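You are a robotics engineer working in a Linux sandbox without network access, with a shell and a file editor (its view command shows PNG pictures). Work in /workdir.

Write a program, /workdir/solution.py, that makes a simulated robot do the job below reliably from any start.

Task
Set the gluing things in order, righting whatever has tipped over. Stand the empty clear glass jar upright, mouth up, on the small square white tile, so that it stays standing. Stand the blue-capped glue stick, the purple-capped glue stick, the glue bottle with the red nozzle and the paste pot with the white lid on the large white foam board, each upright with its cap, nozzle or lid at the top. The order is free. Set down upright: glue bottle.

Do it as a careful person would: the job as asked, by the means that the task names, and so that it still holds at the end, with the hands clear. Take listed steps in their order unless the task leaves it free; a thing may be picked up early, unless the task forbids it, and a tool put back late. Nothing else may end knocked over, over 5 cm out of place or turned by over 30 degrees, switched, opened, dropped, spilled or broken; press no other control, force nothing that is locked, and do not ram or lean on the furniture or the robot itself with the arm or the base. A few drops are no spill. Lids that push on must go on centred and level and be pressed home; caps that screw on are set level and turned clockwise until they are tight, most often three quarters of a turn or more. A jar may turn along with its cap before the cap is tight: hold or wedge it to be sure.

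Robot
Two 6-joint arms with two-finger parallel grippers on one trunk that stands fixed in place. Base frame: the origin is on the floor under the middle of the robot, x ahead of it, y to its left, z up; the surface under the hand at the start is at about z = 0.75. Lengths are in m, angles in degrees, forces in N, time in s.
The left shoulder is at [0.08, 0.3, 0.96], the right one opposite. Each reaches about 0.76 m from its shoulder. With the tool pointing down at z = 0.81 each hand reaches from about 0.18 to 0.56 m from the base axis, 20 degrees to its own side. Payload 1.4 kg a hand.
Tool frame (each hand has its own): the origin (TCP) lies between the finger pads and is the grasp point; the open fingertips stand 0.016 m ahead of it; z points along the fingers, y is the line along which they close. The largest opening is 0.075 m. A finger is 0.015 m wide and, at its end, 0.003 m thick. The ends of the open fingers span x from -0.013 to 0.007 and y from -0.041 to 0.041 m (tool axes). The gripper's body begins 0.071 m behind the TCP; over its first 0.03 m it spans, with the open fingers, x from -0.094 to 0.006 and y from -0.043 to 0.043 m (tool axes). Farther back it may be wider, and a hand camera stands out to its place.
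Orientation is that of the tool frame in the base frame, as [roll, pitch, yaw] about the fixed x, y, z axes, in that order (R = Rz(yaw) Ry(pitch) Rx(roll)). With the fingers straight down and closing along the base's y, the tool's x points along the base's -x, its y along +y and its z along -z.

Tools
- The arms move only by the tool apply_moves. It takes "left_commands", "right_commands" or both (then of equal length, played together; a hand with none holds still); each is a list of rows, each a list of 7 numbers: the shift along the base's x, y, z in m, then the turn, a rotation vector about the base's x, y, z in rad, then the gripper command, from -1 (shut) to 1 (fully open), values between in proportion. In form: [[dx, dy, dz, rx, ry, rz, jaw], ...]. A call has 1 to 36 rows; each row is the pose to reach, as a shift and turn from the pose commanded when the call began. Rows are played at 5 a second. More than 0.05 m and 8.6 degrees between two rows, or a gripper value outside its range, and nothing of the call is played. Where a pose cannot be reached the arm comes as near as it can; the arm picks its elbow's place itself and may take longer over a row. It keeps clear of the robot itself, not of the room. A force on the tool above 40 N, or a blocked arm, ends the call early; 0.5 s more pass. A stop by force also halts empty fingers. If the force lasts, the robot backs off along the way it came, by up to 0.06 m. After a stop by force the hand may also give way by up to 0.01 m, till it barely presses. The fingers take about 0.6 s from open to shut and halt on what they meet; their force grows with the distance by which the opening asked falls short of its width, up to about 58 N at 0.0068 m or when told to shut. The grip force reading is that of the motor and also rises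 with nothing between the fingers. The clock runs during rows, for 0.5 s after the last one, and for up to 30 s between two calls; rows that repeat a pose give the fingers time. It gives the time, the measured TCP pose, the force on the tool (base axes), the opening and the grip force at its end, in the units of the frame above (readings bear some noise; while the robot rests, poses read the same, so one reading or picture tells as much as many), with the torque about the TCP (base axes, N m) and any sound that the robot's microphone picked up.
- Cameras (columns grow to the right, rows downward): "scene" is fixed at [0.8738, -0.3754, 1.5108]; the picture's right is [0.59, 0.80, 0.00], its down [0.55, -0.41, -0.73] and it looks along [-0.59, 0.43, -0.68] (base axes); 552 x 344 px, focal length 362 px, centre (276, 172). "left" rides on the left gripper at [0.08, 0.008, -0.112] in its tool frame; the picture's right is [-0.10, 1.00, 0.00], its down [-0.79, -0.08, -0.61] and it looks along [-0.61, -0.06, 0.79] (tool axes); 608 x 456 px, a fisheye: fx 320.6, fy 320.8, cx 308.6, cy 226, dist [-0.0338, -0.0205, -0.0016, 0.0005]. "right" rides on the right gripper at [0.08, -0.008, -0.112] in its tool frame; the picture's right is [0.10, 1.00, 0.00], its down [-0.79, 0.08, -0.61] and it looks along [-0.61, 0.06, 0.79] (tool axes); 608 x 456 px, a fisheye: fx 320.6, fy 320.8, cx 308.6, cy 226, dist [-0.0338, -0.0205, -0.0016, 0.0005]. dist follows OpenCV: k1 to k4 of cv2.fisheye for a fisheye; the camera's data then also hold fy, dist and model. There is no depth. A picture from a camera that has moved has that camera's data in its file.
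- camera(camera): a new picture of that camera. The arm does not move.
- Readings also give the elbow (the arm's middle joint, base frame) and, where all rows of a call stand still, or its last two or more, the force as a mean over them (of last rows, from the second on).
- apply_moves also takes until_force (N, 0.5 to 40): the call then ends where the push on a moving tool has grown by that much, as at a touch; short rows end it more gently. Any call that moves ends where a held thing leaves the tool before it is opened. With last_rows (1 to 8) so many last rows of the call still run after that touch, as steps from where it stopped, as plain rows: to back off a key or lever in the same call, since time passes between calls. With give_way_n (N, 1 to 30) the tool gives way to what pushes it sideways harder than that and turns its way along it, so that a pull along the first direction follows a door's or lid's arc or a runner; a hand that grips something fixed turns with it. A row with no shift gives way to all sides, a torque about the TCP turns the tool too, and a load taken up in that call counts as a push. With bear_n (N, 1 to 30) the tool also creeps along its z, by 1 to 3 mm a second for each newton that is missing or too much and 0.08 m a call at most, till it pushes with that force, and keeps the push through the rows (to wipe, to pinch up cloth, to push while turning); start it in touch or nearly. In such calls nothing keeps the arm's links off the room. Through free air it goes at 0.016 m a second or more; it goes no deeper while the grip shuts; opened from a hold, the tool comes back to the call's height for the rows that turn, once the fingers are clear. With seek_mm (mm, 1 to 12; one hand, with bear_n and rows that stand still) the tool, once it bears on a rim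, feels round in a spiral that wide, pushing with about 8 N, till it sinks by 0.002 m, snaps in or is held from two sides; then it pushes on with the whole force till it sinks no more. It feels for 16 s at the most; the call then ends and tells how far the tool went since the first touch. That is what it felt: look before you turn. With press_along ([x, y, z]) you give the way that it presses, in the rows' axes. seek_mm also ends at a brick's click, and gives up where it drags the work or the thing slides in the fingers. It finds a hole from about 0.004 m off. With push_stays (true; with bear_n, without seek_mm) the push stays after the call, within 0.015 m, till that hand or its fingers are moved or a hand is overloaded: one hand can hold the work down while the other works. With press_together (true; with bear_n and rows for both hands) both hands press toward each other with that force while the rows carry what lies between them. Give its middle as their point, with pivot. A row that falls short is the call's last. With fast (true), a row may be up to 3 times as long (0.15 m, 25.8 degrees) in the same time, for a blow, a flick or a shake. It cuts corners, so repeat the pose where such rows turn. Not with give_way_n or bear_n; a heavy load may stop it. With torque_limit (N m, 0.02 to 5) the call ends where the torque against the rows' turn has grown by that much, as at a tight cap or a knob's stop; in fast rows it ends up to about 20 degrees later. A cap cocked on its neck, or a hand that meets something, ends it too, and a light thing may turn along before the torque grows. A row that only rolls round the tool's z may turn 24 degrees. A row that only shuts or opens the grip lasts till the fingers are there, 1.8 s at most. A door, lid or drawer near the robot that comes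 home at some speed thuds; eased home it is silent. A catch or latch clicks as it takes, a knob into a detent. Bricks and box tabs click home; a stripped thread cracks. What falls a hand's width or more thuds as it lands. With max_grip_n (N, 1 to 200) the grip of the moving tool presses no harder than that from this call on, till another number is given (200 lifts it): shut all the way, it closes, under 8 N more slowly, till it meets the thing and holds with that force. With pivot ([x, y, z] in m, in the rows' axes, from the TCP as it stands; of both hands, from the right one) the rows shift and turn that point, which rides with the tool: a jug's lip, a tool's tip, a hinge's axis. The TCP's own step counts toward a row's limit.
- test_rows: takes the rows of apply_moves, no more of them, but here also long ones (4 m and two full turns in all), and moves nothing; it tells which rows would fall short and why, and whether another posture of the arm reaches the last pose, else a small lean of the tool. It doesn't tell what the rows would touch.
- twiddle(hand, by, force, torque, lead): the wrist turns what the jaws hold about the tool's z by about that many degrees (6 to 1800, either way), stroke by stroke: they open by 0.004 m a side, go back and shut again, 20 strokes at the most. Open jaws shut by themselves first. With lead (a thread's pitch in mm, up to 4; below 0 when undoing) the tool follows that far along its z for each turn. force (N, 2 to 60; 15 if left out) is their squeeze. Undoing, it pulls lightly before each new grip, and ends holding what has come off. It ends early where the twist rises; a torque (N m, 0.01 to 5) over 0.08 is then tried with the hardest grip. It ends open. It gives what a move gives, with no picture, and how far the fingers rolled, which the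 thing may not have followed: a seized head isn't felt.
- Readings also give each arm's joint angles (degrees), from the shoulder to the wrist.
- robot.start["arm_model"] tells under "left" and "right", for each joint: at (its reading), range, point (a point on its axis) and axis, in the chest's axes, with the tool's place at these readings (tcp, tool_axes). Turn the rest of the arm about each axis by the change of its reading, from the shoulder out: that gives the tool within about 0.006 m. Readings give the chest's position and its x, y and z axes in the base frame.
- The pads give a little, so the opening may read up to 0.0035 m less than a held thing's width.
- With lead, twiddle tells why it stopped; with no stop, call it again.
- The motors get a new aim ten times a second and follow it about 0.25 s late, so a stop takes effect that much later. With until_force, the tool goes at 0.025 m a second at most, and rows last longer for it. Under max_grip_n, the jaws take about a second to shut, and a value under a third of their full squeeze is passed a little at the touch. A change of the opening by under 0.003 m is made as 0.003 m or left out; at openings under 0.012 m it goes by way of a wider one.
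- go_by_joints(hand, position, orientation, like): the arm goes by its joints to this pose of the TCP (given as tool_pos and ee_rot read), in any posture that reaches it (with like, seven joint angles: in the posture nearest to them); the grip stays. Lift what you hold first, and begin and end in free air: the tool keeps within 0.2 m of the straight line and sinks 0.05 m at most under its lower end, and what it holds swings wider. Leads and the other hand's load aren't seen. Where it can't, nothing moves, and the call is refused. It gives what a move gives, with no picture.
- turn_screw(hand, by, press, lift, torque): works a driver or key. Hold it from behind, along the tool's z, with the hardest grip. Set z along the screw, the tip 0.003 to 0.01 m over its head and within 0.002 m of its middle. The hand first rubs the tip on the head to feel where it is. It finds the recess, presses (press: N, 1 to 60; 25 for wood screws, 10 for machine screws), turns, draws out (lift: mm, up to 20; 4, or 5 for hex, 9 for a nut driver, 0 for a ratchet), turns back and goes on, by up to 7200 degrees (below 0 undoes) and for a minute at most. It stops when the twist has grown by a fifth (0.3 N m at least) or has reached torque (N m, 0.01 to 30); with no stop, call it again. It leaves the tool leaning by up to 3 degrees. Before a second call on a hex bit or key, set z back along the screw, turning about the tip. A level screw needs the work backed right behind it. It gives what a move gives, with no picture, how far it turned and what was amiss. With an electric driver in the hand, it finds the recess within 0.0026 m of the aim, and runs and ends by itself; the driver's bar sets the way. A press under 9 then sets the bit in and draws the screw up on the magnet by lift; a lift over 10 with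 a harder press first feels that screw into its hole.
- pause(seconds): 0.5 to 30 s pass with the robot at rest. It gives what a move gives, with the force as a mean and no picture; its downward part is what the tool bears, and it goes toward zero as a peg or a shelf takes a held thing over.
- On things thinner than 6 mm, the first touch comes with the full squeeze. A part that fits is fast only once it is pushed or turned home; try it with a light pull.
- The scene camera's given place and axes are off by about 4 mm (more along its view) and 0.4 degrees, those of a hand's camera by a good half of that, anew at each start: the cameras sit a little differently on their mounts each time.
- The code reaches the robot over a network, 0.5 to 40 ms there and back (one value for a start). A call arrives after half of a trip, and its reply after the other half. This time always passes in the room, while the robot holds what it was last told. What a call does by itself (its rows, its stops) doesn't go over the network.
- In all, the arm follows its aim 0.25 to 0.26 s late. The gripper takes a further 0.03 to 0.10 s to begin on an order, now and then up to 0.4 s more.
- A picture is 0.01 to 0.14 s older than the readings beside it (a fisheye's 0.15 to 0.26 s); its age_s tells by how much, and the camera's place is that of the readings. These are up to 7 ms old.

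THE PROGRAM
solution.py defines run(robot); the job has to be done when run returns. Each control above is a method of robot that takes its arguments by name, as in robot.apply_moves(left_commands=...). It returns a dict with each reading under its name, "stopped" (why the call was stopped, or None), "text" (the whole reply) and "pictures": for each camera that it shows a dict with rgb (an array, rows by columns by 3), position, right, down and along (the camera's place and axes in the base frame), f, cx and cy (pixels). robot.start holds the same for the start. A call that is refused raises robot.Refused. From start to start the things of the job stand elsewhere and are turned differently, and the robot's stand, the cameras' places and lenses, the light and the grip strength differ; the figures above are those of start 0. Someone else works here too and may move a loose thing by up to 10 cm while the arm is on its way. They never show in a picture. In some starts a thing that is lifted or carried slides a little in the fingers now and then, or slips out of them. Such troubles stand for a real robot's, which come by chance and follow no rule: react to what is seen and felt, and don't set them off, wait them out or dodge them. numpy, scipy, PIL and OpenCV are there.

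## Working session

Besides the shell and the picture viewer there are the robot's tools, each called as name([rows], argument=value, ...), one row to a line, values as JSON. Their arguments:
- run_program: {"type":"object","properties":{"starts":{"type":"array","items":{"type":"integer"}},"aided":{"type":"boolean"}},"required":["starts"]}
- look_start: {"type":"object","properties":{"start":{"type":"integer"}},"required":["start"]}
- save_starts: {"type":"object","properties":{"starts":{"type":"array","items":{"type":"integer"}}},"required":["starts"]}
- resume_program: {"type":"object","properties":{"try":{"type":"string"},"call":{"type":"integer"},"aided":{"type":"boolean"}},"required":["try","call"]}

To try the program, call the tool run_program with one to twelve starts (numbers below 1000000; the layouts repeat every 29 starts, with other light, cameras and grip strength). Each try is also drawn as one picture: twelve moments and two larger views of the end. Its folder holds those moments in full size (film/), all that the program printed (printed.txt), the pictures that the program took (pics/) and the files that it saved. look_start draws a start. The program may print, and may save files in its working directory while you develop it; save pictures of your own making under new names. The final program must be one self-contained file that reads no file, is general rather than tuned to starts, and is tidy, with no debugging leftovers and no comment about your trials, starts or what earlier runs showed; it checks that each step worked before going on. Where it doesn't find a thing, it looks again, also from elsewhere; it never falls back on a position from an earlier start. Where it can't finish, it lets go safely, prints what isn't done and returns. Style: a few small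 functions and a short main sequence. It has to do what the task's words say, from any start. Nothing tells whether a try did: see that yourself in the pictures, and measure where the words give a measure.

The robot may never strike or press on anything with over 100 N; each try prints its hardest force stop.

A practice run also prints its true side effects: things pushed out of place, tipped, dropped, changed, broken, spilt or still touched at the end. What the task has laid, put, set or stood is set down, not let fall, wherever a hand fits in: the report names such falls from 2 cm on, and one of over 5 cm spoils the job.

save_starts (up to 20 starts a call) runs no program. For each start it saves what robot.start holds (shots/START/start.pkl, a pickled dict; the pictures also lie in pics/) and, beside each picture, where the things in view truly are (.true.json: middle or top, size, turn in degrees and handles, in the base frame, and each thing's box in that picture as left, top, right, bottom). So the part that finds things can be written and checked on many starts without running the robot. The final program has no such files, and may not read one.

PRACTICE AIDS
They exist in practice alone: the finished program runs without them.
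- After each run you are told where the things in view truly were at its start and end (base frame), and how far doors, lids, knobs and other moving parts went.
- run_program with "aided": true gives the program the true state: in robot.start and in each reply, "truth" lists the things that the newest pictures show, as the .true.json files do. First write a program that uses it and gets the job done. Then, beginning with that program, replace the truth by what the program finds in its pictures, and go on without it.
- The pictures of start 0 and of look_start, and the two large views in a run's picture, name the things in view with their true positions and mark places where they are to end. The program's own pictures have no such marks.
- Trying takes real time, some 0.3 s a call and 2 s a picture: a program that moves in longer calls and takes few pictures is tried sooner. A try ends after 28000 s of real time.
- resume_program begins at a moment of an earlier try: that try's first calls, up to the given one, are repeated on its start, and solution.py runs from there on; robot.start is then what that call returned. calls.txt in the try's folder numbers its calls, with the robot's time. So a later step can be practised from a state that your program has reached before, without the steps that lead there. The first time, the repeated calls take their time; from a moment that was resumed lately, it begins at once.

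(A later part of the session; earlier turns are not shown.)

```bash
cd /workdir/dev; cat p3_plan.py
```

```text
# ---------------------------------------------------------------- planning

CELL = 0.01
CORNER = np.array([-0.1, -0.9])
CELLS = CORNER + CELL * grid(np.arange(120), np.arange(180)).reshape(120, 180, 2)
HOVER = 0.075       # how far the hand stands back from a thing before and after holding it
LIFT = 0.04         # how high a thing is carried
BLOCKED = 1000      # costs from here on mean that a pose can't be had


class World:
    """What is known of the table: the things' poses, and how high it is elsewhere."""

    def __init__(self):
        self.things = {}
        self.bare = np.zeros(CELLS.shape[:2], bool)
        self.relief = np.full(CELLS.shape[:2], 0.93)

    def without(self, name):
        return {other: pose for other, pose in self.things.items() if other != name}

    def height(self, points):
        cell = np.round((points[..., :2] - CORNER) / CELL).astype(int).clip(0, np.array(self.relief.shape) - 1)
        return self.relief[cell[..., 0], cell[..., 1]]

    def depth_on(self, support, points):
        """How far inside a support's edge points lie."""
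        part, pose = SHAPES[support][0], self.things[support]
        local = (points[..., :2] - pose[:2]) @ frame(pose)[:2, :2]
        return (part.foot * np.array([part.flat, 1]) - abs(local)).min(-1)

    def floor(self, points):
        """The height of the table or support under points."""
        level = np.full(points.shape[:-1], TABLE)
        for support in SUPPORTS:
            if support in self.things:
                level[self.depth_on(support, points) > 0] = TABLE + SHAPES[support][0].high
        return level

    def at_rest(self, name, pose):
        """About where a thing comes to rest that is let go at a pose: standing or lying, whichever is nearer."""
        tilt = np.round(pose[4] / (np.pi / 2)) * np.pi / 2
        height = self.floor(pose[None, :3])[0] + (tilt != 0) * lying_height(name)
        return np.r_[pose[:2], height, pose[3], tilt, 0]

    def gaps(self, points, radii, ignore=None):
        """Free space round balls; the ground is known better than the things, so it may be nearer."""
        gap = points[..., 2] - self.height(points) + 0.005
        for name, pose in self.without(ignore).items():
            if name not in SUPPORTS:
                gap = np.minimum(gap, distance_to(name, pose, points))
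        return gap - radii


def awkwardness(gap, slack=1.0):
    """The cost of a pose with this much free space and this far from the joints' limits."""
    lack = (0.005 - gap).clip(0) / 0.02 + np.maximum(5 * DEG - slack, 0) / (20 * DEG)
    cost = 6 * np.exp(-gap.clip(0) / 0.01) + 2 * np.exp(-np.maximum(slack, 0) / (12 * DEG))
    return cost + BLOCKED * ((lack > 0) + lack)


def pose_cost(world, arm, poses, ignore=None):
    """Awkwardness of hand poses."""
    slack = linkage(arm.sign, poses[..., :3], frame(poses))[2]
    gap = np.zeros_like(slack)
    gap[slack > 0] = world.gaps(*arm_balls(arm.sign, poses[slack > 0]), ignore).min(-1)
    return awkwardness(gap, slack)


def route(world, arm, goal, load=None):
    """Poses along a short, roomy curve to a goal. The hand's load, if any, stays low and over free ground."""
    held = load and (to_world(world.things[load], skin(load)) - arm.pose[:3]) @ frame(arm.pose)

    def costs(poses):
        cost = 1 + pose_cost(world, arm, poses, load)
        if load:
            points = to_world(poses, held)
            cost += awkwardness(world.gaps(points, 0, load).min(-1))
            cost += 100 * abs(points[..., 2].min(-1) - TABLE - LIFT) + 5 * (world.height(points) > TABLE + 0.01).any(-1)
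        return cost

    u = np.linspace(0, 1, 40)[:, None]
    bezier = np.array([1, 3, 3, 1]) * u ** np.arange(4) * (1 - u) ** np.arange(3, -1, -1)
    spread = np.array([0.1, 0.1, 0.03, 0.4, 0.05, 0.05] if load else [0.1, 0.1, 0.12, 0.5, 0.4, 0.1])
    best = np.linspace(arm.pose, goal, 4)
    allowed = max(BLOCKED, 1.05 * costs(best[[0, 3]]).max())
    for attempt in range(25):
        knots = np.repeat(best[None], 40, 0)
        noise = RNG.normal(size=(39, 2, 6)) + RNG.normal(size=(39, 1, 6))
        knots[1:, 1:3] += RNG.random((39, 1, 1)) ** 2 * spread * noise
        knots[1:, 1:3, 2] = np.maximum(knots[1:, 1:3, 2], best[[0, 3], 2].min())
        ways = bezier @ knots
        cost = costs(ways[:, 1:])
        choice = (cost * (stride(np.diff(ways, axis=1)) + 0.001)).sum(-1).argmin()
        best = knots[choice]
        if attempt >= 4 and cost[choice].max() < allowed:
            return ways[choice]
    raise Trouble("found no clear way")


def travel(world, arm, goal):
    """Take an empty hand to a pose, if need be by way of one from which it can turn freely."""
    try:
        way = route(world, arm, goal)
    except Trouble:
        arm.follow(route(world, arm, np.array([0.4, 0.25 * arm.sign, 1.0, 0, 155 * DEG, 0])), 0.15)
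        way = route(world, arm, goal)
    arm.follow(way, 0.15)


TILTS = np.arange(0, 360, 5) * DEG      # the hand's tilt against that of the thing it holds
HEADINGS = np.arange(-165, 166, 15) * DEG


def alike(name, pose):
    """The poses, alike to the eye, in which a hand of the same heading and lean can hold a thing."""
    if is_upright(pose) and name != "bottle":
        return poses_at(pose[:3], HEADINGS)
    leans = 0.0 if name == "bottle" else np.arange(-40, 41, 5) * DEG
    return np.vstack([poses_at(pose[:3], wrap(pose[3] + half * np.pi), pose[4] * (-1) ** half, leans)
                      for half in (0, 1)])


def hand_for(poses, tilt, grip):
    """The hand's poses for holding a thing at poses."""
    hand = shifted(poses, grip.height)
    hand[..., 4] = (hand[..., 4] + tilt) % (2 * np.pi)
    return shifted(hand, -grip.depth)


def hold_costs(world, arms, name, poses, grip):
    """Cost of taking or leaving a thing at each of the poses, by arm and tilt: [pose, arm, tilt]."""
    hands = hand_for(np.repeat(poses[:, None], len(TILTS), 1), TILTS, grip)
    pitch = np.pi - hands[..., 4]
    fits = (pitch > -45 * DEG) & (pitch < 75 * DEG) & (abs(hands[..., 3]) < 170 * DEG)
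    palm = to_world(hand_for(np.zeros((len(TILTS), 6)), TILTS, grip), PALM[:, :3])
    fits &= (distance_to(name, np.zeros(6), palm) - PALM[:, 3]).min(-1) > 0.004
    costs = np.full((len(poses), len(arms), len(TILTS)), np.inf)
    for i, arm in enumerate(arms):
        stages = np.stack([hands[fits], shifted(hands[fits], -HOVER), shifted(hands[fits], up=LIFT)])
        cost = pose_cost(world, arm, stages, name)
        cost = cost.max(0) + 0.5 * cost.mean(0)
        costs[:, i][fits] = cost + 0.8 * (pitch[fits] - 20 * DEG) ** 2
    return costs


def roominess_cost(world, name, poses):
    """Cost of the room that a thing itself has at poses."""
    points = to_world(poses, skin(name))
    points[..., 2] = points[..., 2].clip(TABLE + 0.02)
    gap = world.gaps(points, 0, name).min(-1)
    return awkwardness(gap - 0.004)


def goal_poses(world, name):
    """Upright poses on a thing's support, and how far each is from the thing's own spot."""
    job = JOBS[name]
    support, part = world.things[job.support].copy(), SHAPES[job.support][0]
    support[3] = wrap(2 * support[3]) / 2
    spots = np.zeros((1, 2))
    if job.support == "board":
        spots = np.vstack([job.spot, grid([-0.04, 0, 0.04], np.linspace(-0.075, 0.075, 5))])
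    places = to_world(support, np.c_[spots, np.full(len(spots), part.high)])
    poses = poses_at(places, HEADINGS)
    away = np.repeat(np.linalg.norm(spots - job.spot, axis=1), len(HEADINGS))
    return poses, 15 * away + roominess_cost(world, name, poses)


def resting_poses(world, name):
    """Poses on the bare table, clear of everything, in which a thing can wait for a new grip."""
    pose = world.things[name]
    places = grid(np.arange(0.25, 0.6, 0.03), np.arange(-0.6, 0.6, 0.03), TABLE, HEADINGS[::2], 0, 0)
    if not is_upright(pose):
        places[:, 2] += lying_height(name)
        places = shifted(np.vstack([places + [0, 0, 0, 0, turn, 0] for turn in (np.pi / 2, -np.pi / 2)]), -0.04)
    away = np.linalg.norm(places[:, :2] - pose[:2], axis=1)
    points = to_world(places, skin(name) * [1.8, 1.8, 1])
    bare = (world.height(points) < TABLE + 0.001).all(-1) & (away < 0.4)
    places, away = places[bare], away[bare]
    surroundings = world.height(shifted(places, 0.044)[:, None, :3] + grid(*[np.linspace(-0.1, 0.1, 7)] * 2, 0))
    return places, 4 * away + 10 * (surroundings > TABLE + 0.01).mean(-1) + roominess_cost(world, name, places)


Plan = namedtuple("Plan", "cost name arm grip tilt source target final")


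def plan_move(world, arms, name):
    """The best way to take a thing to its goal or, where one grip can't do that, part of the way."""
    source = alike(name, world.things[name])
    grips = JOBS[name].upright if is_upright(source[0]) else JOBS[name].lying
    goals, goal_cost = goal_poses(world, name)
    leave = hold_costs(world, arms, name, goals, grips[0]) + goal_cost[:, None, None]

    def best(grip, targets, costs, final):
        take = hold_costs(world, arms, name, source, grip)
        total = take.min(0) + costs + 3 * grips.index(grip)
        target, arm, tilt = np.unravel_index(total.argmin(), total.shape)
        start = (take[:, arm, tilt] + 0.3 * abs(source[:, 3] - targets[target, 3])).argmin()
        return Plan(total.min(), name, arms[arm], grip, TILTS[tilt], source[start], targets[target], final)

    plans = [best(grips[0], goals, leave, True)]
    if plans[0].cost > 12:
        rests, rest_cost = resting_poses(world, name)
        at_rest = hold_costs(world, arms, name, rests, grips[0])
        rest_cost += 4 + (at_rest + leave.min(0)).min((1, 2))
        fair = rest_cost < BLOCKED
        rests, rest_cost = rests[fair], rest_cost[fair]
        for grip in grips:
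            if len(rests) and plans[-1].cost > 12:
                costs = at_rest[fair] if grip is grips[0] else hold_costs(world, arms, name, rests, grip)
                plans.append(best(grip, rests, costs + rest_cost[:, None, None], False))
    return min(plans, key=lambda plan: plan.cost)


def lookouts(world, arm, point, count):
    """Up to `count` unlike hand poses from which the camera sees a point clear of the fingers."""
    choices = grid([0.25, 0.3, 0.36, 0.44, 0.52], HEADINGS, np.pi - np.arange(-20, 41, 10) * DEG)
    poses = np.c_[np.tile(point, (len(choices), 1)), choices[:, 1:], np.zeros(len(choices))]
    sight = choices[:, :1] * [-np.sin(20 * DEG), 0, np.cos(20 * DEG)] + CAMERA
    poses[:, :3] = to_world(poses, -sight[:, None])[:, 0]
    cost, chosen = pose_cost(world, arm, shifted(poses, up=-0.015)) + 5 * choices[:, 0], []
    cost += pose_cost(world, arm, poses) + 0.5 * abs(poses[:, 4] - np.pi)
    while len(chosen) < count and cost.min() < BLOCKED:
        chosen.append(poses[cost.argmin()])
        apart = np.linalg.norm((poses - chosen[-1]) * [6, 6, 6, 1, 1.5, 0], axis=1)
        cost = cost + 4 * np.exp(-apart ** 2)
    return chosen
```

```bash
cd /workdir/dev; cat p2_vision.py
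```

```text
# ---------------------------------------------------------------- pictures

COLOURS = ("white", "solid", "glass", "red", "purple", "blue", "green", "detail")
HUES = {"red": -1, "purple": 60, "blue": 133, "green": -142}
FIXED = 1e-5
PLACE_SPREAD = [0.1, 0.1, FIXED, 0.3, FIXED, FIXED]     # a thing at rest is free only in x, y and heading
EDGE = 1.5          # pixels on either side of an edge at which colours are compared


def ramp(value, low, high):
    return ((value - low) / (high - low)).clip(0, 1)


def colour_maps(rgb, table_pixels):
    """For each of COLOURS, how much each pixel looks like it. The table's wood sets the balance."""
    logs = np.log(cv2.GaussianBlur(rgb.astype(np.float32), (0, 0), 0.8) + 4)
    tones = np.dstack([logs[..., 0] - logs[..., 1], logs[..., 2] - logs[..., 1], logs[..., 1]])
    wood = tones[table_pixels]
    warmth = wood[:, 0] - wood[:, 1]
    wood = wood[(warmth > 0.2) & (warmth < 0.6) & (wood[:, 2] > 4.2)]
    red, blue, light = np.moveaxis(tones - np.median(wood, 0), -1, 0)
    pale, green = (blue - red) / 0.45, -(red + 0.8 * blue)
    chroma = np.hypot(red + 0.21, blue - 0.24)
    hue = np.arctan2(blue - 0.24, red + 0.21)
    not_wood = np.maximum(ramp(pale, 0.1, 0.9), ramp(abs(green), 0.12, 0.4))
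    maps = {"white": ramp(pale.clip(0, 1) + 1.5 * light.clip(-0.3, 0.5), 0, 1.6) * ramp(chroma, 0.6, 0.35),
            "solid": not_wood * (0.7 + 0.6 * ramp(light, 0.45, -0.25)),
            "glass": green.clip(-0.03, 0.1) / 0.07 - light.clip(-0.5, 0.4),
            "detail": np.tanh((logs - cv2.GaussianBlur(logs, (0, 0), 3)).mean(2) / 0.03)}
    foreign = (abs(green - 0.04) > 0.16) | (abs(pale - 0.3) > 1.1) | (light < -1.1)
    maps["glass"][cv2.dilate(cv2.medianBlur(foreign.astype(np.uint8), 3), np.ones((5, 5))) > 0] = np.nan
    for name, angle in HUES.items():
        tinted = ramp(abs(wrap(hue - angle * DEG)), 38 * DEG, 20 * DEG) * ramp(chroma, 0.15, 0.65)
        maps[name] = cv2.dilate(tinted, cv2.getStructuringElement(cv2.MORPH_CROSS, (3, 3)))
    return np.stack([maps[name] for name in COLOURS]).astype(np.float32)


class View:
    """A picture, from an arm's camera or (arm None) from the scene camera."""

    def __init__(self, picture, arm, arms):
        self.arm, self.dist = arm, picture.get("dist")
        self.focal = np.array([picture["f"], picture.get("fy", picture["f"])])
        self.centre = np.array([picture["cx"], picture["cy"]])
        axes = Rotation.from_matrix(np.array([picture[k] for k in ("right", "down", "along")]).T)
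        self.given = self.eye, self.axes = np.array(picture["position"]), axes.as_matrix()
        self.tool = arm.tool if arm else None
        self.brightness = cv2.GaussianBlur(picture["rgb"].max(2), (0, 0), 0.7)
        self.robot = self.robot_mask(picture["rgb"].shape[:2], arms)
        spots = self.project(grid(np.arange(0.25, 0.8, 0.01), np.arange(-0.6, 0.6, 0.01), [TABLE]))
        spots = spots[((spots > 0) & (spots < self.robot.shape[::-1])).all(1)].astype(int)
        self.maps = colour_maps(picture["rgb"], (spots[:, 1], spots[:, 0]))
        self.place(np.zeros(6))

    def robot_mask(self, size, arms):
        """The pixels that show the robot itself or lie outside a fisheye's circle."""
        mask = np.zeros(size, np.uint8)
        if self.arm:
            mask[np.hypot(*(np.indices(size)[::-1] - self.centre[:, None, None])) > 308] = 1
            edge = np.array([[7, 0, 17], [7, 4, 17], [-13, 0, 17], [7, 25, -45], [7, 25, -71], [7, 0, -71],
                             [-35, 0, -20], [-97, 0, -47]]) / 1000 + [0, self.arm.opening / 2, 0]
            palm = grid([-0.097, 0.007], [-0.05, 0, 0.05], [-0.052, -0.1])
            for piece in (edge, edge * [1, -1, 1], palm):
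                corners = self.project(self.tool[0] + piece @ self.tool[1].T).astype(np.int32)
                cv2.fillConvexPoly(mask, cv2.convexHull(corners), 1)
            return cv2.dilate(mask, np.ones((11, 11)))
        for arm in arms:
            centres, radii = arm_balls(arm.sign, arm.pose)
            sizes = (radii + 0.01) * self.focal[0] / np.linalg.norm(centres - self.eye, axis=1)
            for (u, v), size in zip(self.project(centres).astype(int).tolist(), sizes):
                cv2.circle(mask, (u, v), int(size), 1, -1)
        return mask

    def place(self, error):
        """Put the camera where it truly was, given the arm's errors and its own shift and turn."""
        self.error, (eye, axes) = error, self.given
        if self.arm:
            tcp, tool_axes = self.arm.corrected(*self.tool)
            eye, axes = tcp + tool_axes @ self.arm.camera, tool_axes @ self.tool[1].T @ axes
            self.slopes = pivot_slopes(self.arm.sign, *self.tool, eye + self.arm.datum)
            self.slopes[:3] -= pivot_slopes(self.arm.sign, *self.arm.home, self.arm.home[0])[:3]
        self.eye, self.axes = changed((eye, axes), error)

    def project(self, points):
        local = (points - self.eye) @ self.axes
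        if self.dist is None:
            return local[..., :2] / local[..., 2:].clip(0.01) * self.focal + self.centre
        off_axis = np.hypot(local[..., 0], local[..., 1]) + 1e-9
        angle = np.arctan2(off_axis, local[..., 2]).clip(0, 1.4)
        bent = angle * np.polyval([*self.dist[::-1], 1], angle ** 2)
        return local[..., :2] * (bent / off_axis)[..., None] * self.focal + self.centre

    def covering(self, things, but=None):
        """This view, from now on without the pixels that show the robot, the supports' edges or these things.

        Where the thing left out stands before another, its own colours still count.
        """
        masks = np.zeros((2,) + self.robot.shape, np.uint8)
        for name in sorted(things, key=lambda name: (name in SUPPORTS, -np.linalg.norm(middle(things[name]) - self.eye))):
            for part in SHAPES[name] if name != "jar" else ():
                hull = cv2.convexHull(self.project(to_world(things[name], rims(part))).round().astype(np.int32))
                for mask in masks if name != but else masks[:name not in SUPPORTS]:
                    cv2.polylines(mask, [hull], True, int(name != but), 16 if name == but else 6)
                    if name not in SUPPORTS:
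                        cv2.fillConvexPoly(mask, hull, int(name != but))
        self.blind = np.where(masks | self.robot, np.float32("nan"), np.float32(0))
        return self

    def sample(self, colour, points):
        """A colour map's values at points in space; NaN where the picture doesn't show them."""
        pixels, values = self.project(points), self.maps[COLOURS.index(colour)] + self.blind[int(colour in ("solid", "glass"))]
        return map_coordinates(values, [pixels[..., 1], pixels[..., 0]], order=1, cval=np.nan)

    def shows(self, colour, points):
        return np.isfinite(self.sample("solid" if colour == "glass" else colour, points))


def outline(part, poses, eye, count=48):
    """A part's outline seen from the eye: points, outward directions, and the length each stands for.

    Hidden points have length 0; the inner half of a glass's mouth has a negative one.
    """
    count *= 2 if part.power > 9 else 1
    angles = (np.arange(count) + 0.5) * 2 * np.pi / count
    foot, head = ring(part, 0, angles), ring(part, 1, angles)
    along = (ring(part, 0, angles + 1e-3) - foot) * 2e3 * np.pi / count
    axes = frame(poses)
    eye = np.einsum("nji,nj->ni", axes, eye - poses[:, :3])[:, None]
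    facing = dot(eye - foot, np.cross(along, head - foot + 1e-6 * UP)) > 0
    points, tangents, lengths = [], [], []
    skip = 2 if part.foot > 0.02 else 4
    for end, rim in enumerate((foot, head)):
        if part.rims[end]:
            shown = 1.0 * (facing != ((eye[..., 2] > part.high) if end else (eye[..., 2] < part.low)))
            if end and part.colour == "glass":
                shown = 2 * shown - 1
            if part.low == part.high:
                shown *= eye[..., 2] > part.high
            points.append(rim[::skip] + 0 * eye)
            tangents.append(along[::skip] * skip + 0 * eye)
            lengths.append(shown[:, ::skip])
    turning = np.diff(facing.astype(int), prepend=facing[:, -1:])
    steps = int(np.ceil((part.high - part.low) * count / 0.3))
    for k in (turning.argmax(1), turning.argmin(1)) if steps else ():
        side = (head - foot)[k][:, None]
        points.append(foot[k][:, None] + (np.arange(steps)[:, None] + 0.5) / steps * side)
        tangents.append(np.repeat(side / steps, steps, 1))
        lengths.append(np.repeat(turning.any(1, keepdims=True), steps, 1))
    points, tangents, lengths = (np.concatenate(v, 1) for v in (points, tangents, lengths))
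    outward = np.cross(tangents, unit(points - eye))
    lengths = lengths * np.linalg.norm(outward, axis=-1)
    outward = unit(outward) * np.sign(dot(outward, points - (part.low + part.high) / 2 * UP))[..., None]
    return to_world(poses, points), outward @ axes.swapaxes(1, 2), lengths


def find_edges(view, name, pose, reach):
    """Search `reach` pixels across a thing's outline for its edges.

    Each row tells that a point of the thing (3 numbers) should lie in a plane through the
    camera (its normal in the camera's axes, 3 numbers), with what weight, and its part's number.
    """
    offsets = np.arange(-reach - EDGE, reach + EDGE + 0.1, 0.5)
    span, rows = int(4 * EDGE), []
    for number, part in enumerate(SHAPES[name]):
        points, outward, lengths = (v[0] for v in outline(part, pose[None], view.eye))
        pixel = np.linalg.norm(points - view.eye, axis=1, keepdims=True) / view.focal[0]
        across = view.sample(part.colour, points[:, None] + (outward * pixel)[:, None] * offsets[:, None])
        contrast = np.nan_to_num(across[:, :-span] - across[:, span:]) * np.sign(lengths)[:, None]
        at = offsets[:-span] + EDGE
        best = (contrast * (1 - 0.3 * (at / reach) ** 2)).argmax(1)
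        strength = contrast[np.arange(len(best)), best]
        peak = (contrast - 0.6 * strength[:, None]).clip(0) * (abs(at - at[best, None]) <= 2)
        miss = (peak @ at / (peak.sum(1) + 1e-9))[:, None]
        weights = ramp(strength, 0.05, 0.4) * np.sqrt((abs(lengths) / pixel[:, 0] / 4).clip(0, 1))
        weights *= np.isfinite(across[:, len(offsets) // 2]) * (0.5 if part.colour == "solid" else 1)
        normals = (outward - unit(points - view.eye) * miss / view.focal[0]) @ view.axes
        rows.append(np.c_[(points - pose[:3]) @ frame(pose), normals, weights, 0 * weights + number][weights > 0])
    return np.vstack(rows)


def edge_equations(view, edges, pose, reach, swell=np.zeros(4)):
    """Weighted rows: how each edge's miss changes with the camera's shift and turn (6 numbers), the
    thing's pose (6) and its parts' swell (4), and the miss itself in pixels. Stray edges count little."""
    points = to_world(pose, edges[:, :3])
    rays = points - view.eye
    push = edges[:, 3:6] @ view.axes.T * view.focal[0] / np.linalg.norm(rays, axis=1, keepdims=True)
    part = edges[:, 7:] == np.arange(4)
    miss, lever = dot(push, rays) + part @ swell, np.cross(points - pose[:3], push)
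    hinges = np.c_[UP, frame(pose)[:, 1], [np.cos(pose[3]), np.sin(pose[3]), 0]]
    rows = np.c_[-push, np.cross(push, rays), push, lever @ hinges, part, miss]
    return rows * (edges[:, 6] / np.hypot(1, miss / max(reach / 5, 0.8)))[:, None]


def newton_step(slopes, misses, strayed, spread):
    """The change that best cuts the misses and keeps the unknowns within their spread."""
    return -np.linalg.solve(slopes.T @ slopes + np.diag(spread ** -2.0), slopes.T @ misses + strayed / spread ** 2)


def camera_shift(views):
    """How far a hand's camera sits off its given place, from where its views show the open fingertips."""
    view, brightness = views[0], np.percentile([view.brightness for view in views], 75, axis=0)
    tcp, axes = view.arm.corrected(*view.tool)
    expected, tips = view.project(tcp + FINGERTIPS @ axes.T), []
    for left, top in expected.round().astype(int) - 16:
        window = brightness[top:top + 33, left:left + 33]
        dark = window <= np.percentile(window, [5, 70]).mean()
        dark[-1] = True
        pieces = cv2.connectedComponents(dark.astype(np.uint8))[1]
        rows, columns = np.nonzero(pieces == pieces[-1, 0])
        tips.append([left + columns[rows <= rows.min() + 3].mean(), top + rows.min()])
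    slopes = [(view.project(tcp + (FINGERTIPS - step) @ axes.T) - expected).ravel() for step in np.eye(3) / 1000]
    return newton_step(1000 * np.transpose(slopes), (expected - tips).ravel(), np.zeros(3), np.full(3, 0.003))


def calibrate(views, arms, things, reaches, doubt=1.0):
    """Fit the arms' offsets (to `doubt` times their spread), each view's own small error and the things' poses."""
    own = [[0.001] * 3 + [0.2 * DEG] * 3 if view.arm else [0.005] * 3 + [0.4 * DEG] * 3 for view in views]
    spread = np.concatenate([doubt * OFFSET_SPREAD] * 2 + own + [PLACE_SPREAD] * len(things))
    first_thing = 16 + 6 * len(views)
    x = np.concatenate([arm.offsets for arm in arms] + [view.error for view in views] + list(things.values()))
    expected = np.r_[x[:16] * (doubt < 1), np.zeros(6 * len(views)), x[first_thing:]]
    for view in views:
        view.place(view.error)
    for reach in reaches:
        found = [(i, k, name, find_edges(view.covering(things, but=name), name, things[name], reach))
                 for i, view in enumerate(views) for k, name in enumerate(things)]
        for _ in range(4):
            slopes, misses = [], []
            for i, k, name, edges in found:
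                rows = 0.5 * edge_equations(views[i], edges, things[name], reach)
                slope = np.zeros((len(rows), len(x)))
                slope[:, 16 + 6 * i:][:, :6] = rows[:, :6]
                slope[:, first_thing + 6 * k:][:, :6] = rows[:, 6:12]
                if views[i].arm:
                    slope[:, 8 * arms.index(views[i].arm):][:, :8] = rows[:, :6] @ views[i].slopes
                slopes.append(slope)
                misses.append(rows[:, -1])
            x = x + newton_step(np.vstack(slopes), np.concatenate(misses), x - expected, spread)
            for arm, offsets in zip(arms, x[:16].reshape(2, 8)):
                arm.adjust(offsets)
            for view, error in zip(views, x[16:first_thing].reshape(-1, 6)):
                view.place(error)
            things.update(zip(things, x[first_thing:].reshape(-1, 6)))
```

```bash
cd /workdir/dev; cat p4_find.py
```

```text
# ---------------------------------------------------------------- finding things

def likeness(views, name, poses, blur=0.0, unseen=0.0):
    """For each pose, the share of a thing's outline that the views show, if its edges may lie `blur` off.

    What is hidden is left out, or else counts as much as `unseen`.
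    """
    totals, shown = {}, {}
    for view in views:
        for part in SHAPES[name]:
            points, outward, lengths = outline(part, poses, view.eye, 16 if blur else 48)
            pixel = np.linalg.norm(points - view.eye, axis=-1) / view.focal[0]
            step = outward * np.minimum(blur + 2.5 * pixel, 0.9 * part.foot)[..., None]
            inside, outside = view.sample(part.colour, np.stack([points - step, points + step]))
            contrast = np.nan_to_num(((inside - outside) * np.sign(lengths) / 0.3).clip(-1, 1), nan=unseen)
            weights = abs(lengths) / pixel * (unseen > 0 or view.shows(part.colour, points))
            totals[part.colour] = totals.get(part.colour, 0) + dot(contrast, weights)
            shown[part.colour] = shown.get(part.colour, 0) + weights.sum(-1)
    scores = [totals[colour] / (shown[colour] + 20) for colour in totals]
    return (2 * scores[0] + scores[-1]) / 3


def refit(views, name, guess, reaches=(8, 4, 2), spread=PLACE_SPREAD):
    """Fit a pose to the edges near it; `spread` tells how far each of its numbers may be off.

    Each part may swell or shrink by a pixel or two, as blurred edges do.
    """
    x = expected = np.r_[guess, np.zeros(4)]
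    for reach in reaches:
        found = [(view, find_edges(view, name, x[:6], reach)) for view in views]
        for _ in range(4):
            rows = np.vstack([edge_equations(view, edges, x[:6], reach, x[6:]) for view, edges in found])
            x = x + newton_step(rows[:, 6:-1], rows[:, -1], x - expected, np.r_[spread, np.ones(4)])
    return x[:6]


def mouth_first(views, name, pose):
    """A pose, for the lying jar end for end if need be: through its mouth one sees less glass than through its foot."""
    if name != "jar" or is_upright(pose):
        return pose
    disc, length, evidence = grid([-1, 0, 1], [-2, -1, 0, 1, 2], 0) * [0.014, 0.009, 0], SHAPES["jar"][-1].high, 0.1
    for view in views:
        ends = view.sample("glass", np.stack([to_world(shifted(pose, z), disc) for z in (0, length)]))
        shown = np.isfinite(ends).mean(1).min()
        if shown:
            aslant = abs(np.sin(2 * np.arccos(unit(pose[:3] - view.eye) @ frame(pose)[:, 2])))
            evidence += shown * aslant * np.subtract(*np.nanmedian(ends, 1))
    trace("mouth", evidence)
    return pose if evidence > 0 else shifted(pose, length) - [0, 0, 0, 0, np.pi, 0]


def features(name, pose, eye):
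    """Points at which a thing keeps its looks whatever lies behind it: its near side or, of glass, the outline."""
    points, angles = [], np.linspace(0, 2 * np.pi, 48, endpoint=False)
    for part in SHAPES[name]:
        if part.colour == "glass":
            edge, outward, lengths = outline(part, pose[None], eye, 128)
            points += [(edge + outward * offset)[lengths != 0] for offset in np.linspace(-0.004, 0.003, 10)]
        else:
            rings = np.linspace(ring(part, 0, angles), ring(part, 1, angles), int((part.high - part.low) * 500) + 1)
            points.append(to_world(pose, rings[dot((eye - pose[:3]) @ frame(pose) - rings, rings * [1, 1, 0]) > 0]))
    return np.vstack(points)


def slide(name, pose, before, after):
    """How far a held thing, at a pose in one view, has sunk in the fingers by the next, and how well that fits."""
    points, drops = features(name, pose, before.eye), np.arange(45) / 1000
    then = before.covering({}).sample("detail", points)
    points = after.eye + (points[np.isfinite(then)] - before.eye) @ before.axes @ after.axes.T
    now = after.covering({}).sample("detail", points - drops[:, None, None] * UP)
    match = unit(np.nan_to_num(now)) @ unit(then[np.isfinite(then)]) + 0.1 * (drops == 0)
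    trace("slide", name, drops[match.argmax()] * 1e3, match.max(), match[0] - 0.1, match[5:].max())
    return drops[match.argmax()], match.max()


def within_reach(points):
    return (points[..., 0] > 0.15) & (np.hypot(points[..., 0] - 0.06, abs(points[..., 1]) - 0.3) < 0.74)


def candidates(world, views, name, centre, radius, lying):
    """Poses round a centre that put a thing's first part where its colour shows."""
    part = SHAPES[name][0]
    step, halfway = np.clip(0.3 * part.foot, 0.005, 0.02), (part.low + part.high) / 2
    offsets = np.arange(-radius, radius, step)
    places = grid(centre[0] + offsets, centre[1] + offsets, TABLE)
    places = places[(np.linalg.norm(places[:, :2] - centre[:2], axis=1) < radius) & within_reach(places)]
    if name not in SUPPORTS:
        places[:, 2] = world.floor(places)
    elif name == "tile" and "board" in world.things:
        places = places[world.depth_on("board", places) < -0.02]
    places[:, 2] += lying_height(name) if lying else halfway
    around = grid([-1, 0, 1], [-1, 0, 1], 0) * 0.4 * part.foot
    colour = np.array([view.sample(part.colour, places[:, None] + around) for view in views])
    colour = np.nansum(colour, (0, 2)) / (np.isfinite(colour).sum((0, 2)) + 4)
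    places = places[np.argsort(-colour)[:150 if part.colour in HUES else 700]]
    turns = 360 if lying else {"board": 180, "bottle": 180, "tile": 90}.get(name, 1)
    return shifted(poses_at(places, np.arange(0, turns, 15) * DEG, lying * np.pi / 2), -halfway), step


def search(world, views, name, near=False):
    """The pose, upright or lying, in which the views show a thing best, and its likeness.

    With `near`, only the surroundings of its known pose are searched, and that pose is favoured.
    """
    views = [view.covering(world.things, but=name) for view in views]
    centre, radius = (middle(world.things[name]), 0.22) if near else (np.array([0.4, 0.0]), 0.6)
    found = [refit(views, name, world.things[name], (14, 7, 3))] if name in world.things else []
    for lying in (0,) if name in SUPPORTS else (0, 1):
        poses, step = candidates(world, views, name, centre, radius, lying)
        scores = np.concatenate([likeness(views, name, some, 0.7 * step)
                                 for some in np.array_split(poses, len(poses) // 2000 + 1)])
        for _ in range(4):
            best = poses[scores.argmax()]
            found.append(refit(views, name, best))
            apart = np.linalg.norm(to_world(poses, skin(name)[::16]) - to_world(best, skin(name)[::16]), axis=-1)
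            scores[apart.max(-1) < 0.03] = -np.inf
    scores = likeness(views, name, np.array(found))
    scores[0] += 0.15 * near
    trace("search", name, near, scores.argmax(), found[scores.argmax()], scores)
    return found[scores.argmax()], scores.max()


def map_table(world, views):
    """Mark where the views show bare wood or a support; anything else may be clutter."""
    points = np.dstack([CELLS, np.full(CELLS.shape[:2], TABLE)])
    clutter = np.array([view.covering({}).sample("solid", points) for view in views])
    world.bare |= (clutter < 0.4).sum(0) > 0.3 * np.isfinite(clutter).sum(0)
    for name, pose in world.things.items():
        outside = -world.depth_on(name, points) if name in SUPPORTS else distance_to(name, pose, points) - 0.025
        world.bare |= outside < 0.015
    clear = cv2.erode(world.bare.astype(np.uint8), np.ones((3, 3)))
    world.relief = np.where(clear, world.floor(points), TABLE + 0.025)
    world.relief[(CELLS[..., 0] < 0.16) & (abs(CELLS[..., 1]) < 0.46)] = 0.88
```

```bash
cd /workdir/dev; cat p5_job.py
```

```text
# ---------------------------------------------------------------- the job

SOUGHT = ("board", "bottle", "blue stick", "purple stick", "tile", "paste pot", "paint pot", "jar")
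FOUND = (0.55, 0.55, 0.46, 0.4)      # the least likeness at which a thing counts as found, look after look
STILL_THERE = 0.25  # and at which it counts as being where it was expected
UNCHANGED = 0.2     # the least match of a held thing with its last picture
STAGE = 0.35        # the longest way that a thing is carried without a look at it
GRIP_FORCE = 25
GUARD = 25          # the rise in force that stops the hand near a thing
STANDING = [0.01, 0.01, 0.003, FIXED, FIXED, FIXED]
LYING = [0.01, 0.01, 0.003, 0.05, FIXED, FIXED]


class Bench:
    """The robot with its two arms and what it knows of the table."""

    def __init__(self, robot):
        self.robot, self.world, self.scene_error = robot, World(), np.zeros(6)
        self.things, self.setbacks = self.world.things, dict.fromkeys(JOBS, 0)
        self.arms = [Arm(robot, "left"), Arm(robot, "right")]

    def look(self, arm=None):
        """A view from an arm's camera, or from the scene camera."""
        reply = self.robot.pause(seconds=0.5)
        for each in self.arms:
            each.note(reply)
        camera = arm.side if arm else "scene"
        view = View(self.robot.camera(camera=camera)["pictures"][camera], arm, self.arms)
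        if not arm:
            view.place(self.scene_error)
        return view

    def park(self, arm):
        goal = np.array([0.28, 0.56 * arm.sign, 1.02, 0.5 * arm.sign, 155 * DEG, 0])
        if stride(goal - arm.pose) > 0.04:
            travel(self.world, arm, goal)

    def look_round(self, arm, aims):
        """Views from an arm's camera, high above all things: for each (point, count), that many of the point."""
        views, unknown = [], World()
        for point, count in aims:
            for pose in lookouts(unknown, arm, point, count):
                travel(unknown, arm, pose)
                views.append(self.look(arm))
        self.park(arm)
        return views

    def look_at(self, points):
        """Views of some points from above, by the cameras that can get there."""
        return [view for arm in self.arms for view in self.look_round(
            arm, [(point, 2 + (point[1] * arm.sign > 0)) for point in points if point[1] * arm.sign > -0.15])]

    def look_over(self, x):
        """Views along the whole width of the table."""
        return [view for arm in self.arms for view in self.look_round(
            arm, [(spot, 1) for spot in grid(x, np.array([0.05, 0.22, 0.4]) * arm.sign, TABLE)])]

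    def find(self, name, views):
        """Find a thing in the views. While in doubt, add views of its last place and then of the whole table."""
        known = name in self.things
        for again, enough in enumerate(FOUND):
            near = known and again < 2
            if again:
                views += self.look_at([middle(self.things[name])]) if near else self.look_over(0.25 + 0.1 * again)
                calibrate(views, self.arms, dict(self.things), (12, 6, 3), 0.3)
            pose, score = search(self.world, views, name, near)
            if score > enough:
                self.things[name] = mouth_first(views, name, pose)
                return
        self.things.pop(name, None)
        print(f"The {name} was not found.")

    def survey(self):
        """Look the table over with all cameras, calibrate the arms on the way, and find the things."""
        for arm in self.arms:
            arm.move(arm.pose + [0, 0, 0.12, 0, -20 * DEG, 0], 0.15)
            self.park(arm)
        views = [self.look()]
        self.find("board", views)
        if "board" not in self.things:
            raise Trouble("the arms can't be calibrated without the board")
        for arm in self.arms:
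            own = self.look_round(arm, [(self.things["board"][:3], 3), (np.array([0.48, 0.22 * arm.sign, TABLE]), 2)])
            arm.camera += camera_shift(own)
            views += own
        calibrate(views, self.arms, self.things, (40, 25, 12, 6, 3))
        for names in SOUGHT[1:5], SOUGHT[5:]:
            for name in names:
                self.find(name, views)
            calibrate(views, self.arms, self.things, (6, 3, 2))
        self.scene_error = views[0].error
        map_table(self.world, views)

    def review(self, names):
        """Look at some things anew from above, and find them, their neighbours and any lost things again."""
        points = [middle(self.things[name]) for name in names if name in self.things]
        for arm in self.arms:
            self.park(arm)
        views = [self.look()] + self.look_at(points)
        calibrate(views, self.arms, dict(self.things), (12, 6, 3), 0.3)
        for name in SOUGHT:
            if name not in self.things or any(np.linalg.norm(point - middle(self.things[name])) < 0.16 for point in points):
                self.find(name, views)
        map_table(self.world, views)

    def confirm(self, name, views, guess):
        """A thing's pose as close views show it, if it rests where it is expected."""
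        views = [view.covering(self.things, but=name) for view in views]
        pose = refit(views, name, guess, (14, 7, 3), STANDING if is_upright(guess) and name in JOBS else LYING)
        score = likeness(views[-1:], name, pose[None], blur=0.002, unseen=0.35)[0]
        trust = 0.06 * (len(views) - 1) + 0.02 * self.setbacks.get(name, 0)
        trace("sight", name, guess, pose, score)
        if score + trust < STILL_THERE or stride(pose - guess) > 0.03:
            raise Trouble(f"the {name} is not where it was expected")
        return pose

    def close_in(self, plan):
        """Bring the open fingers round a thing, looking on the way; gives its pose."""
        arm, name, pose, views = plan.arm, plan.name, plan.source, []
        for back in (HOVER / 2, 0, 0):
            views.append(self.look(arm))
            pose = self.confirm(name, views, np.r_[pose[:2], plan.source[2], pose[3:]])
            goal = shifted(hand_for(pose, plan.tilt, plan.grip), -back)
            if stride(goal - arm.pose) > 0.015:
                arm.move(goal, until_force=GUARD)
            arm.settle(goal)
        if not self.setbacks[name] and mouth_first(views, name, pose) is not pose:
            raise Trouble(f"the {name} seems to lie the other way round")
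        return pose

    def take(self, plan):
        """Go up to a thing, see that it is still there, and grip it."""
        arm, name, hover = plan.arm, plan.name, shifted(hand_for(plan.source, plan.tilt, plan.grip), -HOVER)
        travel(self.world, arm, hover)
        seen, score = search(self.world, [self.look(arm)], name, near=True)
        if score > FOUND[0] + 0.1 * self.setbacks[name] and np.linalg.norm(middle(seen) - middle(plan.source)) > 0.02:
            self.things[name] = seen
            raise Trouble(f"the {name} has moved")
        try:
            pose = self.close_in(plan)
        except Trouble:
            arm.move(hover)
            raise
        arm.set_jaw(-1.0, max_grip_n=GRIP_FORCE)
        trace("grip", name, arm.opening)
        hand, across = arm.pose, frame(arm.pose)[:, 1]
        self.things[name] = np.r_[pose[:3] + across * dot(across, hand[:3] - pose[:3]), hand[3], pose[4], hand[5]]

    def convey(self, plan, way):
        """Move the hand along a way, and with it the thing that it holds."""
        hand = plan.arm.pose
        try:
            plan.arm.follow(way, 0.08)
            plan.arm.settle(way[-1])
        finally:
            self.things[plan.name] = carried(self.things[plan.name], hand, plan.arm.pose)

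    def hand_over(self, plan, target):
        """The hand's pose at which the thing in it hangs over a target."""
        return carried(plan.arm.pose, self.things[plan.name], shifted(target, up=LIFT))

    def carry(self, plan, target):
        """Take a held thing to hang over a target, in stages, after each making up for any slide in the fingers."""
        arm, name, view = plan.arm, plan.name, self.look(plan.arm)
        for _ in range(16):
            if abs(arm.opening - plan.grip.width) > 0.006:
                raise Trouble(f"the fingers don't hold the {name} well")
            pose, goal = self.things[name], self.hand_over(plan, target)
            if stride(goal - arm.pose) < 0.015:
                return view
            lack = TABLE + LIFT - to_world(pose, skin(name))[:, 2].min()
            way = np.array([arm.pose, shifted(arm.pose, up=lack)]) if lack > 0.012 else route(self.world, arm, goal, name)
            self.convey(plan, way[progress(way) <= progress(way)[-1] / np.ceil(progress(way)[-1] / STAGE)])
            earlier, view = view, self.look(arm)
            drop, match = slide(name, pose, earlier, view)
            if match < UNCHANGED - 0.07 * self.setbacks[name]:
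                raise Trouble(f"the {name} has shifted in the fingers")
            self.things[name] = shifted(self.things[name], up=-drop)
            trace("held", name, self.things[name], arm.opening * 1e3)
        raise Trouble(f"the {name} does not get to its place")

    def aim(self, plan, view):
        """The plan's target, corrected by a close view of the support."""
        if not plan.final:
            return plan.target
        support = JOBS[plan.name].support
        target = carried(plan.target, self.things[support], self.confirm(support, [view], self.things[support]))
        return np.r_[target[:2], plan.target[2:]]

    def set_down(self, arm, above, drop):
        """Lower the hand from a pose, after `drop` in small steps, till the thing in it stands, and open it."""
        stalled = 0
        try:
            arm.settle(above)
            arm.move(shifted(above, up=-drop), 0.03, until_force=GUARD)
            while stalled < 2 and arm.pose[2] > above[2] - LIFT - 0.02:
                height = arm.pose[2]
                arm.pass_through([np.r_[above[:2], height - 0.003, above[3:]]] * 2)
                stalled = stalled + 1 if height - arm.pose[2] < 0.001 else 0
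                trace("lower", (arm.pose - above)[:3] * 1e3)
        except Trouble as touch:
            print(f"Letting go early, since {touch}")
        arm.set_jaw(1.0)

    def give_up(self, plan):
        """Set down on the spot what the fingers may still hold, and take the hand straight up."""
        arm = plan.arm
        arm.set_jaw(-1.0)
        if arm.holding:
            self.set_down(arm, arm.pose, 0)
        self.things[plan.name] = self.world.at_rest(plan.name, self.things[plan.name])
        try:
            arm.move(shifted(arm.pose, up=0.07))
        finally:
            arm.set_jaw(1.0)

    def transfer(self, name):
        """Move a thing to its goal, or to where it can be gripped better."""
        plan = plan_move(self.world, self.arms, name)
        trace("plan", plan.name, plan.arm.side, plan.cost, hand_for(plan.source, plan.tilt, plan.grip), hand_for(plan.target, plan.tilt, plan.grip))
        if plan.cost >= BLOCKED * (1 + 0.12 * self.setbacks[name]):
            raise Trouble(f"no hand can get at the {name}")
        arm = plan.arm
        self.park(self.arms[1 - self.arms.index(arm)])
        self.take(plan)
        try:
            above = self.hand_over(plan, self.aim(plan, self.carry(plan, plan.target)))
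        except Trouble:
            self.give_up(plan)
            raise
        self.things[name] = plan.target
        self.set_down(arm, above, LIFT - 0.01)
        arm.move(shifted(arm.pose, -HOVER, 0.005))
        seen = self.confirm(name, [self.look(arm)], plan.target)
        if not plan.final:
            self.things[name] = np.r_[seen[:2], plan.target[2], seen[3:]]

    def is_done(self, name):
        support, pose = JOBS[name].support, self.things.get(name)
        return (pose is not None and support in self.things and is_upright(pose)
                and self.world.depth_on(support, pose) > SHAPES[name][-1].foot - 0.006)

    def work(self):
        """Move things till all are seen to be in place; what gives trouble is looked at anew and tried later."""
        doubtful, checked = [], False
        for _ in range(36):
            left = [name for name in sorted(JOBS, key=lambda name: self.setbacks[name] // 2) if self.setbacks[name] < 7
                    and name in self.things and JOBS[name].support in self.things and not self.is_done(name)]
            if checked and not left:
                return
            try:
                if doubtful or not left:
                    names, doubtful = doubtful or SUPPORTS, []
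                    self.review(names)
                    checked = names == SUPPORTS
                else:
                    doubtful, checked = left[:1], False
                    self.transfer(left[0])
                    doubtful = []
            except Trouble as trouble:
                print(f"Looking again, since {trouble}.")
                trace("TROUBLE", trouble)
                for name in doubtful:
                    self.setbacks[name] += 1


def run(robot):
    bench = Bench(robot)
    try:
        bench.survey()
        bench.work()
        for arm in bench.arms:
            bench.park(arm)
    except Trouble as trouble:
        print(f"Stopping, since {trouble}.")
    left = [name for name in JOBS if not bench.is_done(name)]
    print("Not done: " + ", ".join(left) if left else "All things stand in their places.")
```

```bash
cd /workdir/dev; cat stage.py tail.py tracer.py; cat tfeas.py; cat troute.py; cat close.py; cat sets.py
```

```text
# ================= development only: lay a thing down to practise righting it
import zlib
_convey = Bench.convey
def convey(self, plan, way):
    _convey(self, plan, way)
    if not hasattr(self, 'staged'):
        k = zlib.crc32(self.robot.start['pictures']['scene']['rgb'].tobytes())
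        self.staged = [['blue stick', 'bottle'], ['purple stick', 'paste pot']][k % 2]; self.count = {}
    self.count[plan.name] = self.count.get(plan.name, 0) + 1
    if plan.name in self.staged and self.count[plan.name] == (1 if plan.name != 'purple stick' else 2):
        arm = plan.arm; a = (30 if plan.name == 'bottle' else 62) * DEG
        c = arm.pose + np.array([[0, 0, 0.005, 0, a, 0], [0, 0, 0.005, 0, -a, 0], [0, 0, 0.005, 0, 0, a], [0, 0, 0.005, 0, 0, -a]])
        cost = pose_cost(self.world, arm, c, plan.name); back = arm.pose
        trace('STAGE', plan.name, cost)
        try: arm.move(c[cost.argmin()], 0.1)
        except Trouble: pass
        arm.set_jaw(1.0); arm.move(shifted(back, up=0.05), 0.1)
        raise Trouble('staged')
Bench.convey = convey


# ================= development only
import pickle, time, traceback
class Recorder:
    def __init__(self, robot):
        self._r, self.start, self.Refused = robot, robot.start, robot.Refused
        self.log = [('start', {}, self.strip(robot.start))]
        self.truth = robot.start.get('truth')
    def strip(self, r):
        r = dict(r)
        r['pictures'] = {c: {k: v for k, v in p.items() if k != 'rgb'} for c, p in (r.get('pictures') or {}).items()}
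        return r
    def __getattr__(self, name):
        def call(**kw):
            r = getattr(self._r, name)(**kw)
            self.log.append((name, kw, self.strip(r)))
            if r.get('stopped'): trace('STOP', r['stopped'])
            return r
        return call
    def save(self):
        pickle.dump(self.log, open('log.pkl', 'wb'))
_run = run
def run(robot):
    global TRACE_TO
    robot = Recorder(robot)
    out = open('trace.txt', 'w')
    TRACE_TO = lambda s: out.write('%d %s\n' % (len(robot.log) - 1, s))
    try:
        _run(robot)
    except Exception:
        print(traceback.format_exc()[-400:])
    finally:
        robot.save(); out.close()


TRACE = []
def trace(*a):
    def f(v):
        if isinstance(v, np.ndarray) and v.shape == (6,): return '(%.4f %.4f %.4f h%.1f t%.1f l%.0f)' % (*v[:3], *(v[3:] / DEG))
        if isinstance(v, np.ndarray): return np.array2string(v, precision=2, suppress_small=True)
        return '%.4g' % v if isinstance(v, float) else str(v)
    TRACE.append(' '.join(map(f, a)))
    TRACE_TO(TRACE[-1])
TRACE_TO = print
"""plans in logged worlds: the jar as it lies, and things fallen at random"""
from close import *
def world(run):
    L=Log(run); L.views=(lambda f:lambda b:f(b,sorted(L.files)[10]+1))(L.views)
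    import close; close.Log=lambda n:L
    return surveyed(run)
def chain(w,arms,n):
    out=[]
    for k in range(3):
        p=plan_move(w,arms,n); out.append(p)
        if p.cost>=BLOCKED: break
        w.things[n]=p.target
        if p.final: break
    return out
if __name__=='__main__':
  run=sys.argv[1]; L,b,views=world(run); w=b.world; rng=np.random.default_rng(int(run.split('start')[1])); th0=dict(w.things)
  for n in list(JOBS)[:4]: chain(w,b.arms,n)
  done=dict(w.things); P=chain(w,b.arms,'jar')
  print(run,'jar',[(p.arm.side[0],round(p.cost,1),d(p.target),round(p.tilt/DEG)) for p in P])
  if len(sys.argv)>2:
   for k,n in enumerate(list(JOBS)):
    res=[]
    for t in range(int(sys.argv[2])):
        w.things.update(th0); w.things.update({m:done[m] for m in list(JOBS)[:k]})
        goal=done[n] if n!='jar' else th0['tile']
        for _ in range(50):
            u=rng.random()**2; q=np.r_[(1-u)*middle(th0[n])[:2]+u*goal[:2]+rng.normal(size=2)*0.03,0,rng.random()*7,np.pi/2,0]; q[2]=w.floor(q[None,:3])[0]+lying_height(n); q=shifted(q,-0.04)
            if w.gaps(to_world(q,skin(n))+[0,0,0.002],0,n).min()>0: break
        w.things[n]=q; P=chain(w,b.arms,n); res.append('X' if P[-1].cost>=BLOCKED else str(len(P)) if P[-1].final else '?')
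        if res[-1]=='X' and len(sys.argv)>3: print('     ',n,d(q),len(P),round(P[-1].cost))
    print('   ',n,''.join(res))
from replay import *
class A:
    def __init__(s,sign): s.sign=sign
    def follow(s,w,v): s.pose=w[-1]
rng=np.random.default_rng(int(sys.argv[1])); fails=[];n=0;t=time.time();W=World();T=[]
while n<3000:
    a=A(rng.choice([-1,1])); park=np.array([0.28,0.56*a.sign,1.02,0.5*a.sign,155*DEG,0]); a.pose=park
    pts=[np.array([rng.uniform(.28,.55),rng.uniform(-.15,.3)*a.sign,0.794]) for _ in range(2)]
    for g in [p for q in pts for p in lookouts(W,a,q,3)]+[park]:
        n+=1; t0=time.time()
        try: travel(W,a,g)
        except Trouble: fails.append((a.sign,a.pose,g))
        T.append(time.time()-t0); a.pose=g+rng.normal(size=6)*[.002,.002,.002,.005,.005,.005]
print(len(fails),n,np.percentile(T,[50,90,99,99.9,100]))
for s,p,g in fails[:8]: print(s,d(p),d(g),linkage(s,p[:3],frame(p))[2]/DEG,linkage(s,g[:3],frame(g))[2]/DEG)
from replay import *
core.TRACE_TO=lambda s:None
def surveyed(name):
    L=Log(name);b=Bench(L);views=L.views(b);w=b.world;V=views[:11];f='/tmp/surv_%s.pkl'%name
    if not os.path.exists(f):
        for a in b.arms: a.camera+=camera_shift([v for v in V if v.arm is a])
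        w.things['board']=search(w,V[:1],'board')[0]
        calibrate(V,b.arms,w.things,(40,25,12,6,3))
        for names in SOUGHT[1:5],SOUGHT[5:]:
            for n in names: w.things[n]=search(w,V,n)[0]
            calibrate(V,b.arms,w.things,(6,3,2))
        w.things['jar']=mouth_first(V,'jar',w.things['jar'])
        pickle.dump(([(a.offsets,a.camera) for a in b.arms],[v.error for v in V],w.things),open(f,'wb'))
    A,E,th=pickle.load(open(f,'rb')); w.things.update(th); b.scene_error=E[0]
    for a,(o,c) in zip(b.arms,A): a.adjust(o); a.camera=c
    for k,v in enumerate(views): v.place(E[k] if k<11 else np.zeros(6) if v.arm else E[0])
    map_table(w,V)
    return L,b,views
def traced(L,kind='sight'):
    import re
    out=[]
    for l in open(L.dir+'/trace.txt'):
        m=re.match(r'(\d+) %s ([a-z ]+) (.*)'%kind,l)
        if m:
            P=[np.array([float(x.lstrip('htl')) for x in g.split()]+[0])[:6]*[1,1,1,DEG,DEG,DEG] for g in re.findall(r'\((.*?)\)',m[3])]
            out.append((int(m[1]),m[2],P))
    return out
if __name__=='__main__':
    L,b,views=surveyed(sys.argv[1]); want=list(map(int,sys.argv[2:])); im=[]
    for i,n,P in traced(L):
        if i in want:
            v=[v for v in views if v.i<=i and v.arm][-1]; img=draw(v,{n:P[-1]}); cv2.putText(img,str(i),(60,30),0,1,(0,255,255),2); im.append(img)
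    sheet(im,'c.png',3,1)
"""view sets of logged runs with the true poses in the program's frame"""
from close import *
from tcal import pinned
np.set_printoptions(precision=2,suppress=True,linewidth=220)
TN={'jar':'rinsing jar','bottle':'white glue bottle','paste pot':'paste pot','paint pot':'paint pot','tile':'drip tile'}
MID={'jar':0.044,'bottle':0.0875,'paste pot':0.025,'paint pot':0.025,'tile':0.003,'blue stick':0.041,'purple stick':0.041}
def truth_track(L):
    """true poses after each call"""
    cur={k:v.copy() for k,v in L.truth0.items()}; out=[]
    for m,kw,r in L.log:
        for t in r.get('truth') or []:
            if 'centre' not in t: continue
            c=np.array(t['centre']); n={v:k for k,v in TN.items()}.get(t['name'])
            if t['name']=='glue stick': n=min(('blue stick','purple stick'),key=lambda k:np.linalg.norm(shifted(cur[k],0.041)[:3]-c)+0*0) if not STICK.get(tuple(c)) else STICK[tuple(c)]
            if n is None: continue
            if t['name']=='glue stick':
                others=[np.array(u['centre']) for u in r['truth'] if u['name']=='glue stick' and 'centre' in u and u is not t and np.linalg.norm(np.array(u['centre'])-c)>0.005]
                dist=lambda k,q:np.linalg.norm(shifted(cur[k],0.041)[:3]-q)
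                if dist(n,c)>0.002:
                    for o in others:
                        for k,j in (('blue stick','purple stick'),('purple stick','blue stick')):
                            if dist(k,o)<0.003: n=j
            tilt=np.radians(t.get('tilt',0)); p=np.r_[c,np.radians(t['yaw']+(0 if n=='tile' else 90)),0 if tilt<0.15 else tilt,0]
            cur[n]=shifted(p,-MID[n])
        out.append(dict(cur))
    return out
STICK={}
def prepared(run):
    L=Log(run); b=Bench(L); views=L.views(b); f='/tmp/cal_%s.pkl'%run
    if not os.path.exists(f):
        L2,b2,v2=surveyed(run); pinned(v2[:11],b2.arms,L.truth0)
        pickle.dump(([(a.offsets,a.camera) for a in b2.arms],[v.error for v in v2[:11]]),open(f,'wb'))
    A,E=pickle.load(open(f,'rb'))
    for a,(o,c) in zip(b.arms,A): a.offsets,a.camera=o,c
    for k,v in enumerate(views): v.place(E[k] if k<11 else np.zeros(6) if v.arm else E[0])
    T=truth_track(L); sights={i-0 for i,n,P in traced(L)} if os.path.exists(L.dir+'/trace.txt') else set()
    groups=[views[:11]]; g=[]
    for v in views[11:]+[None]:
        if v is None or v.i in sights or not v.arm:
            if len(g)>2: groups.append(g)
            g=[v] if v is not None and not v.arm else []
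        else: g.append(v)
    return L,b,views,T,groups
RUNS=['008_start2','008_start5','008_start9','008_start23','009_start0','009_start2','010_start0','010_start1','010_start3','010_start5']
if __name__=='__main__':
    for run in RUNS:
        L,b,views,T,groups=prepared(run); print(run,[(g[0].i,len(g)) for g in groups])
```

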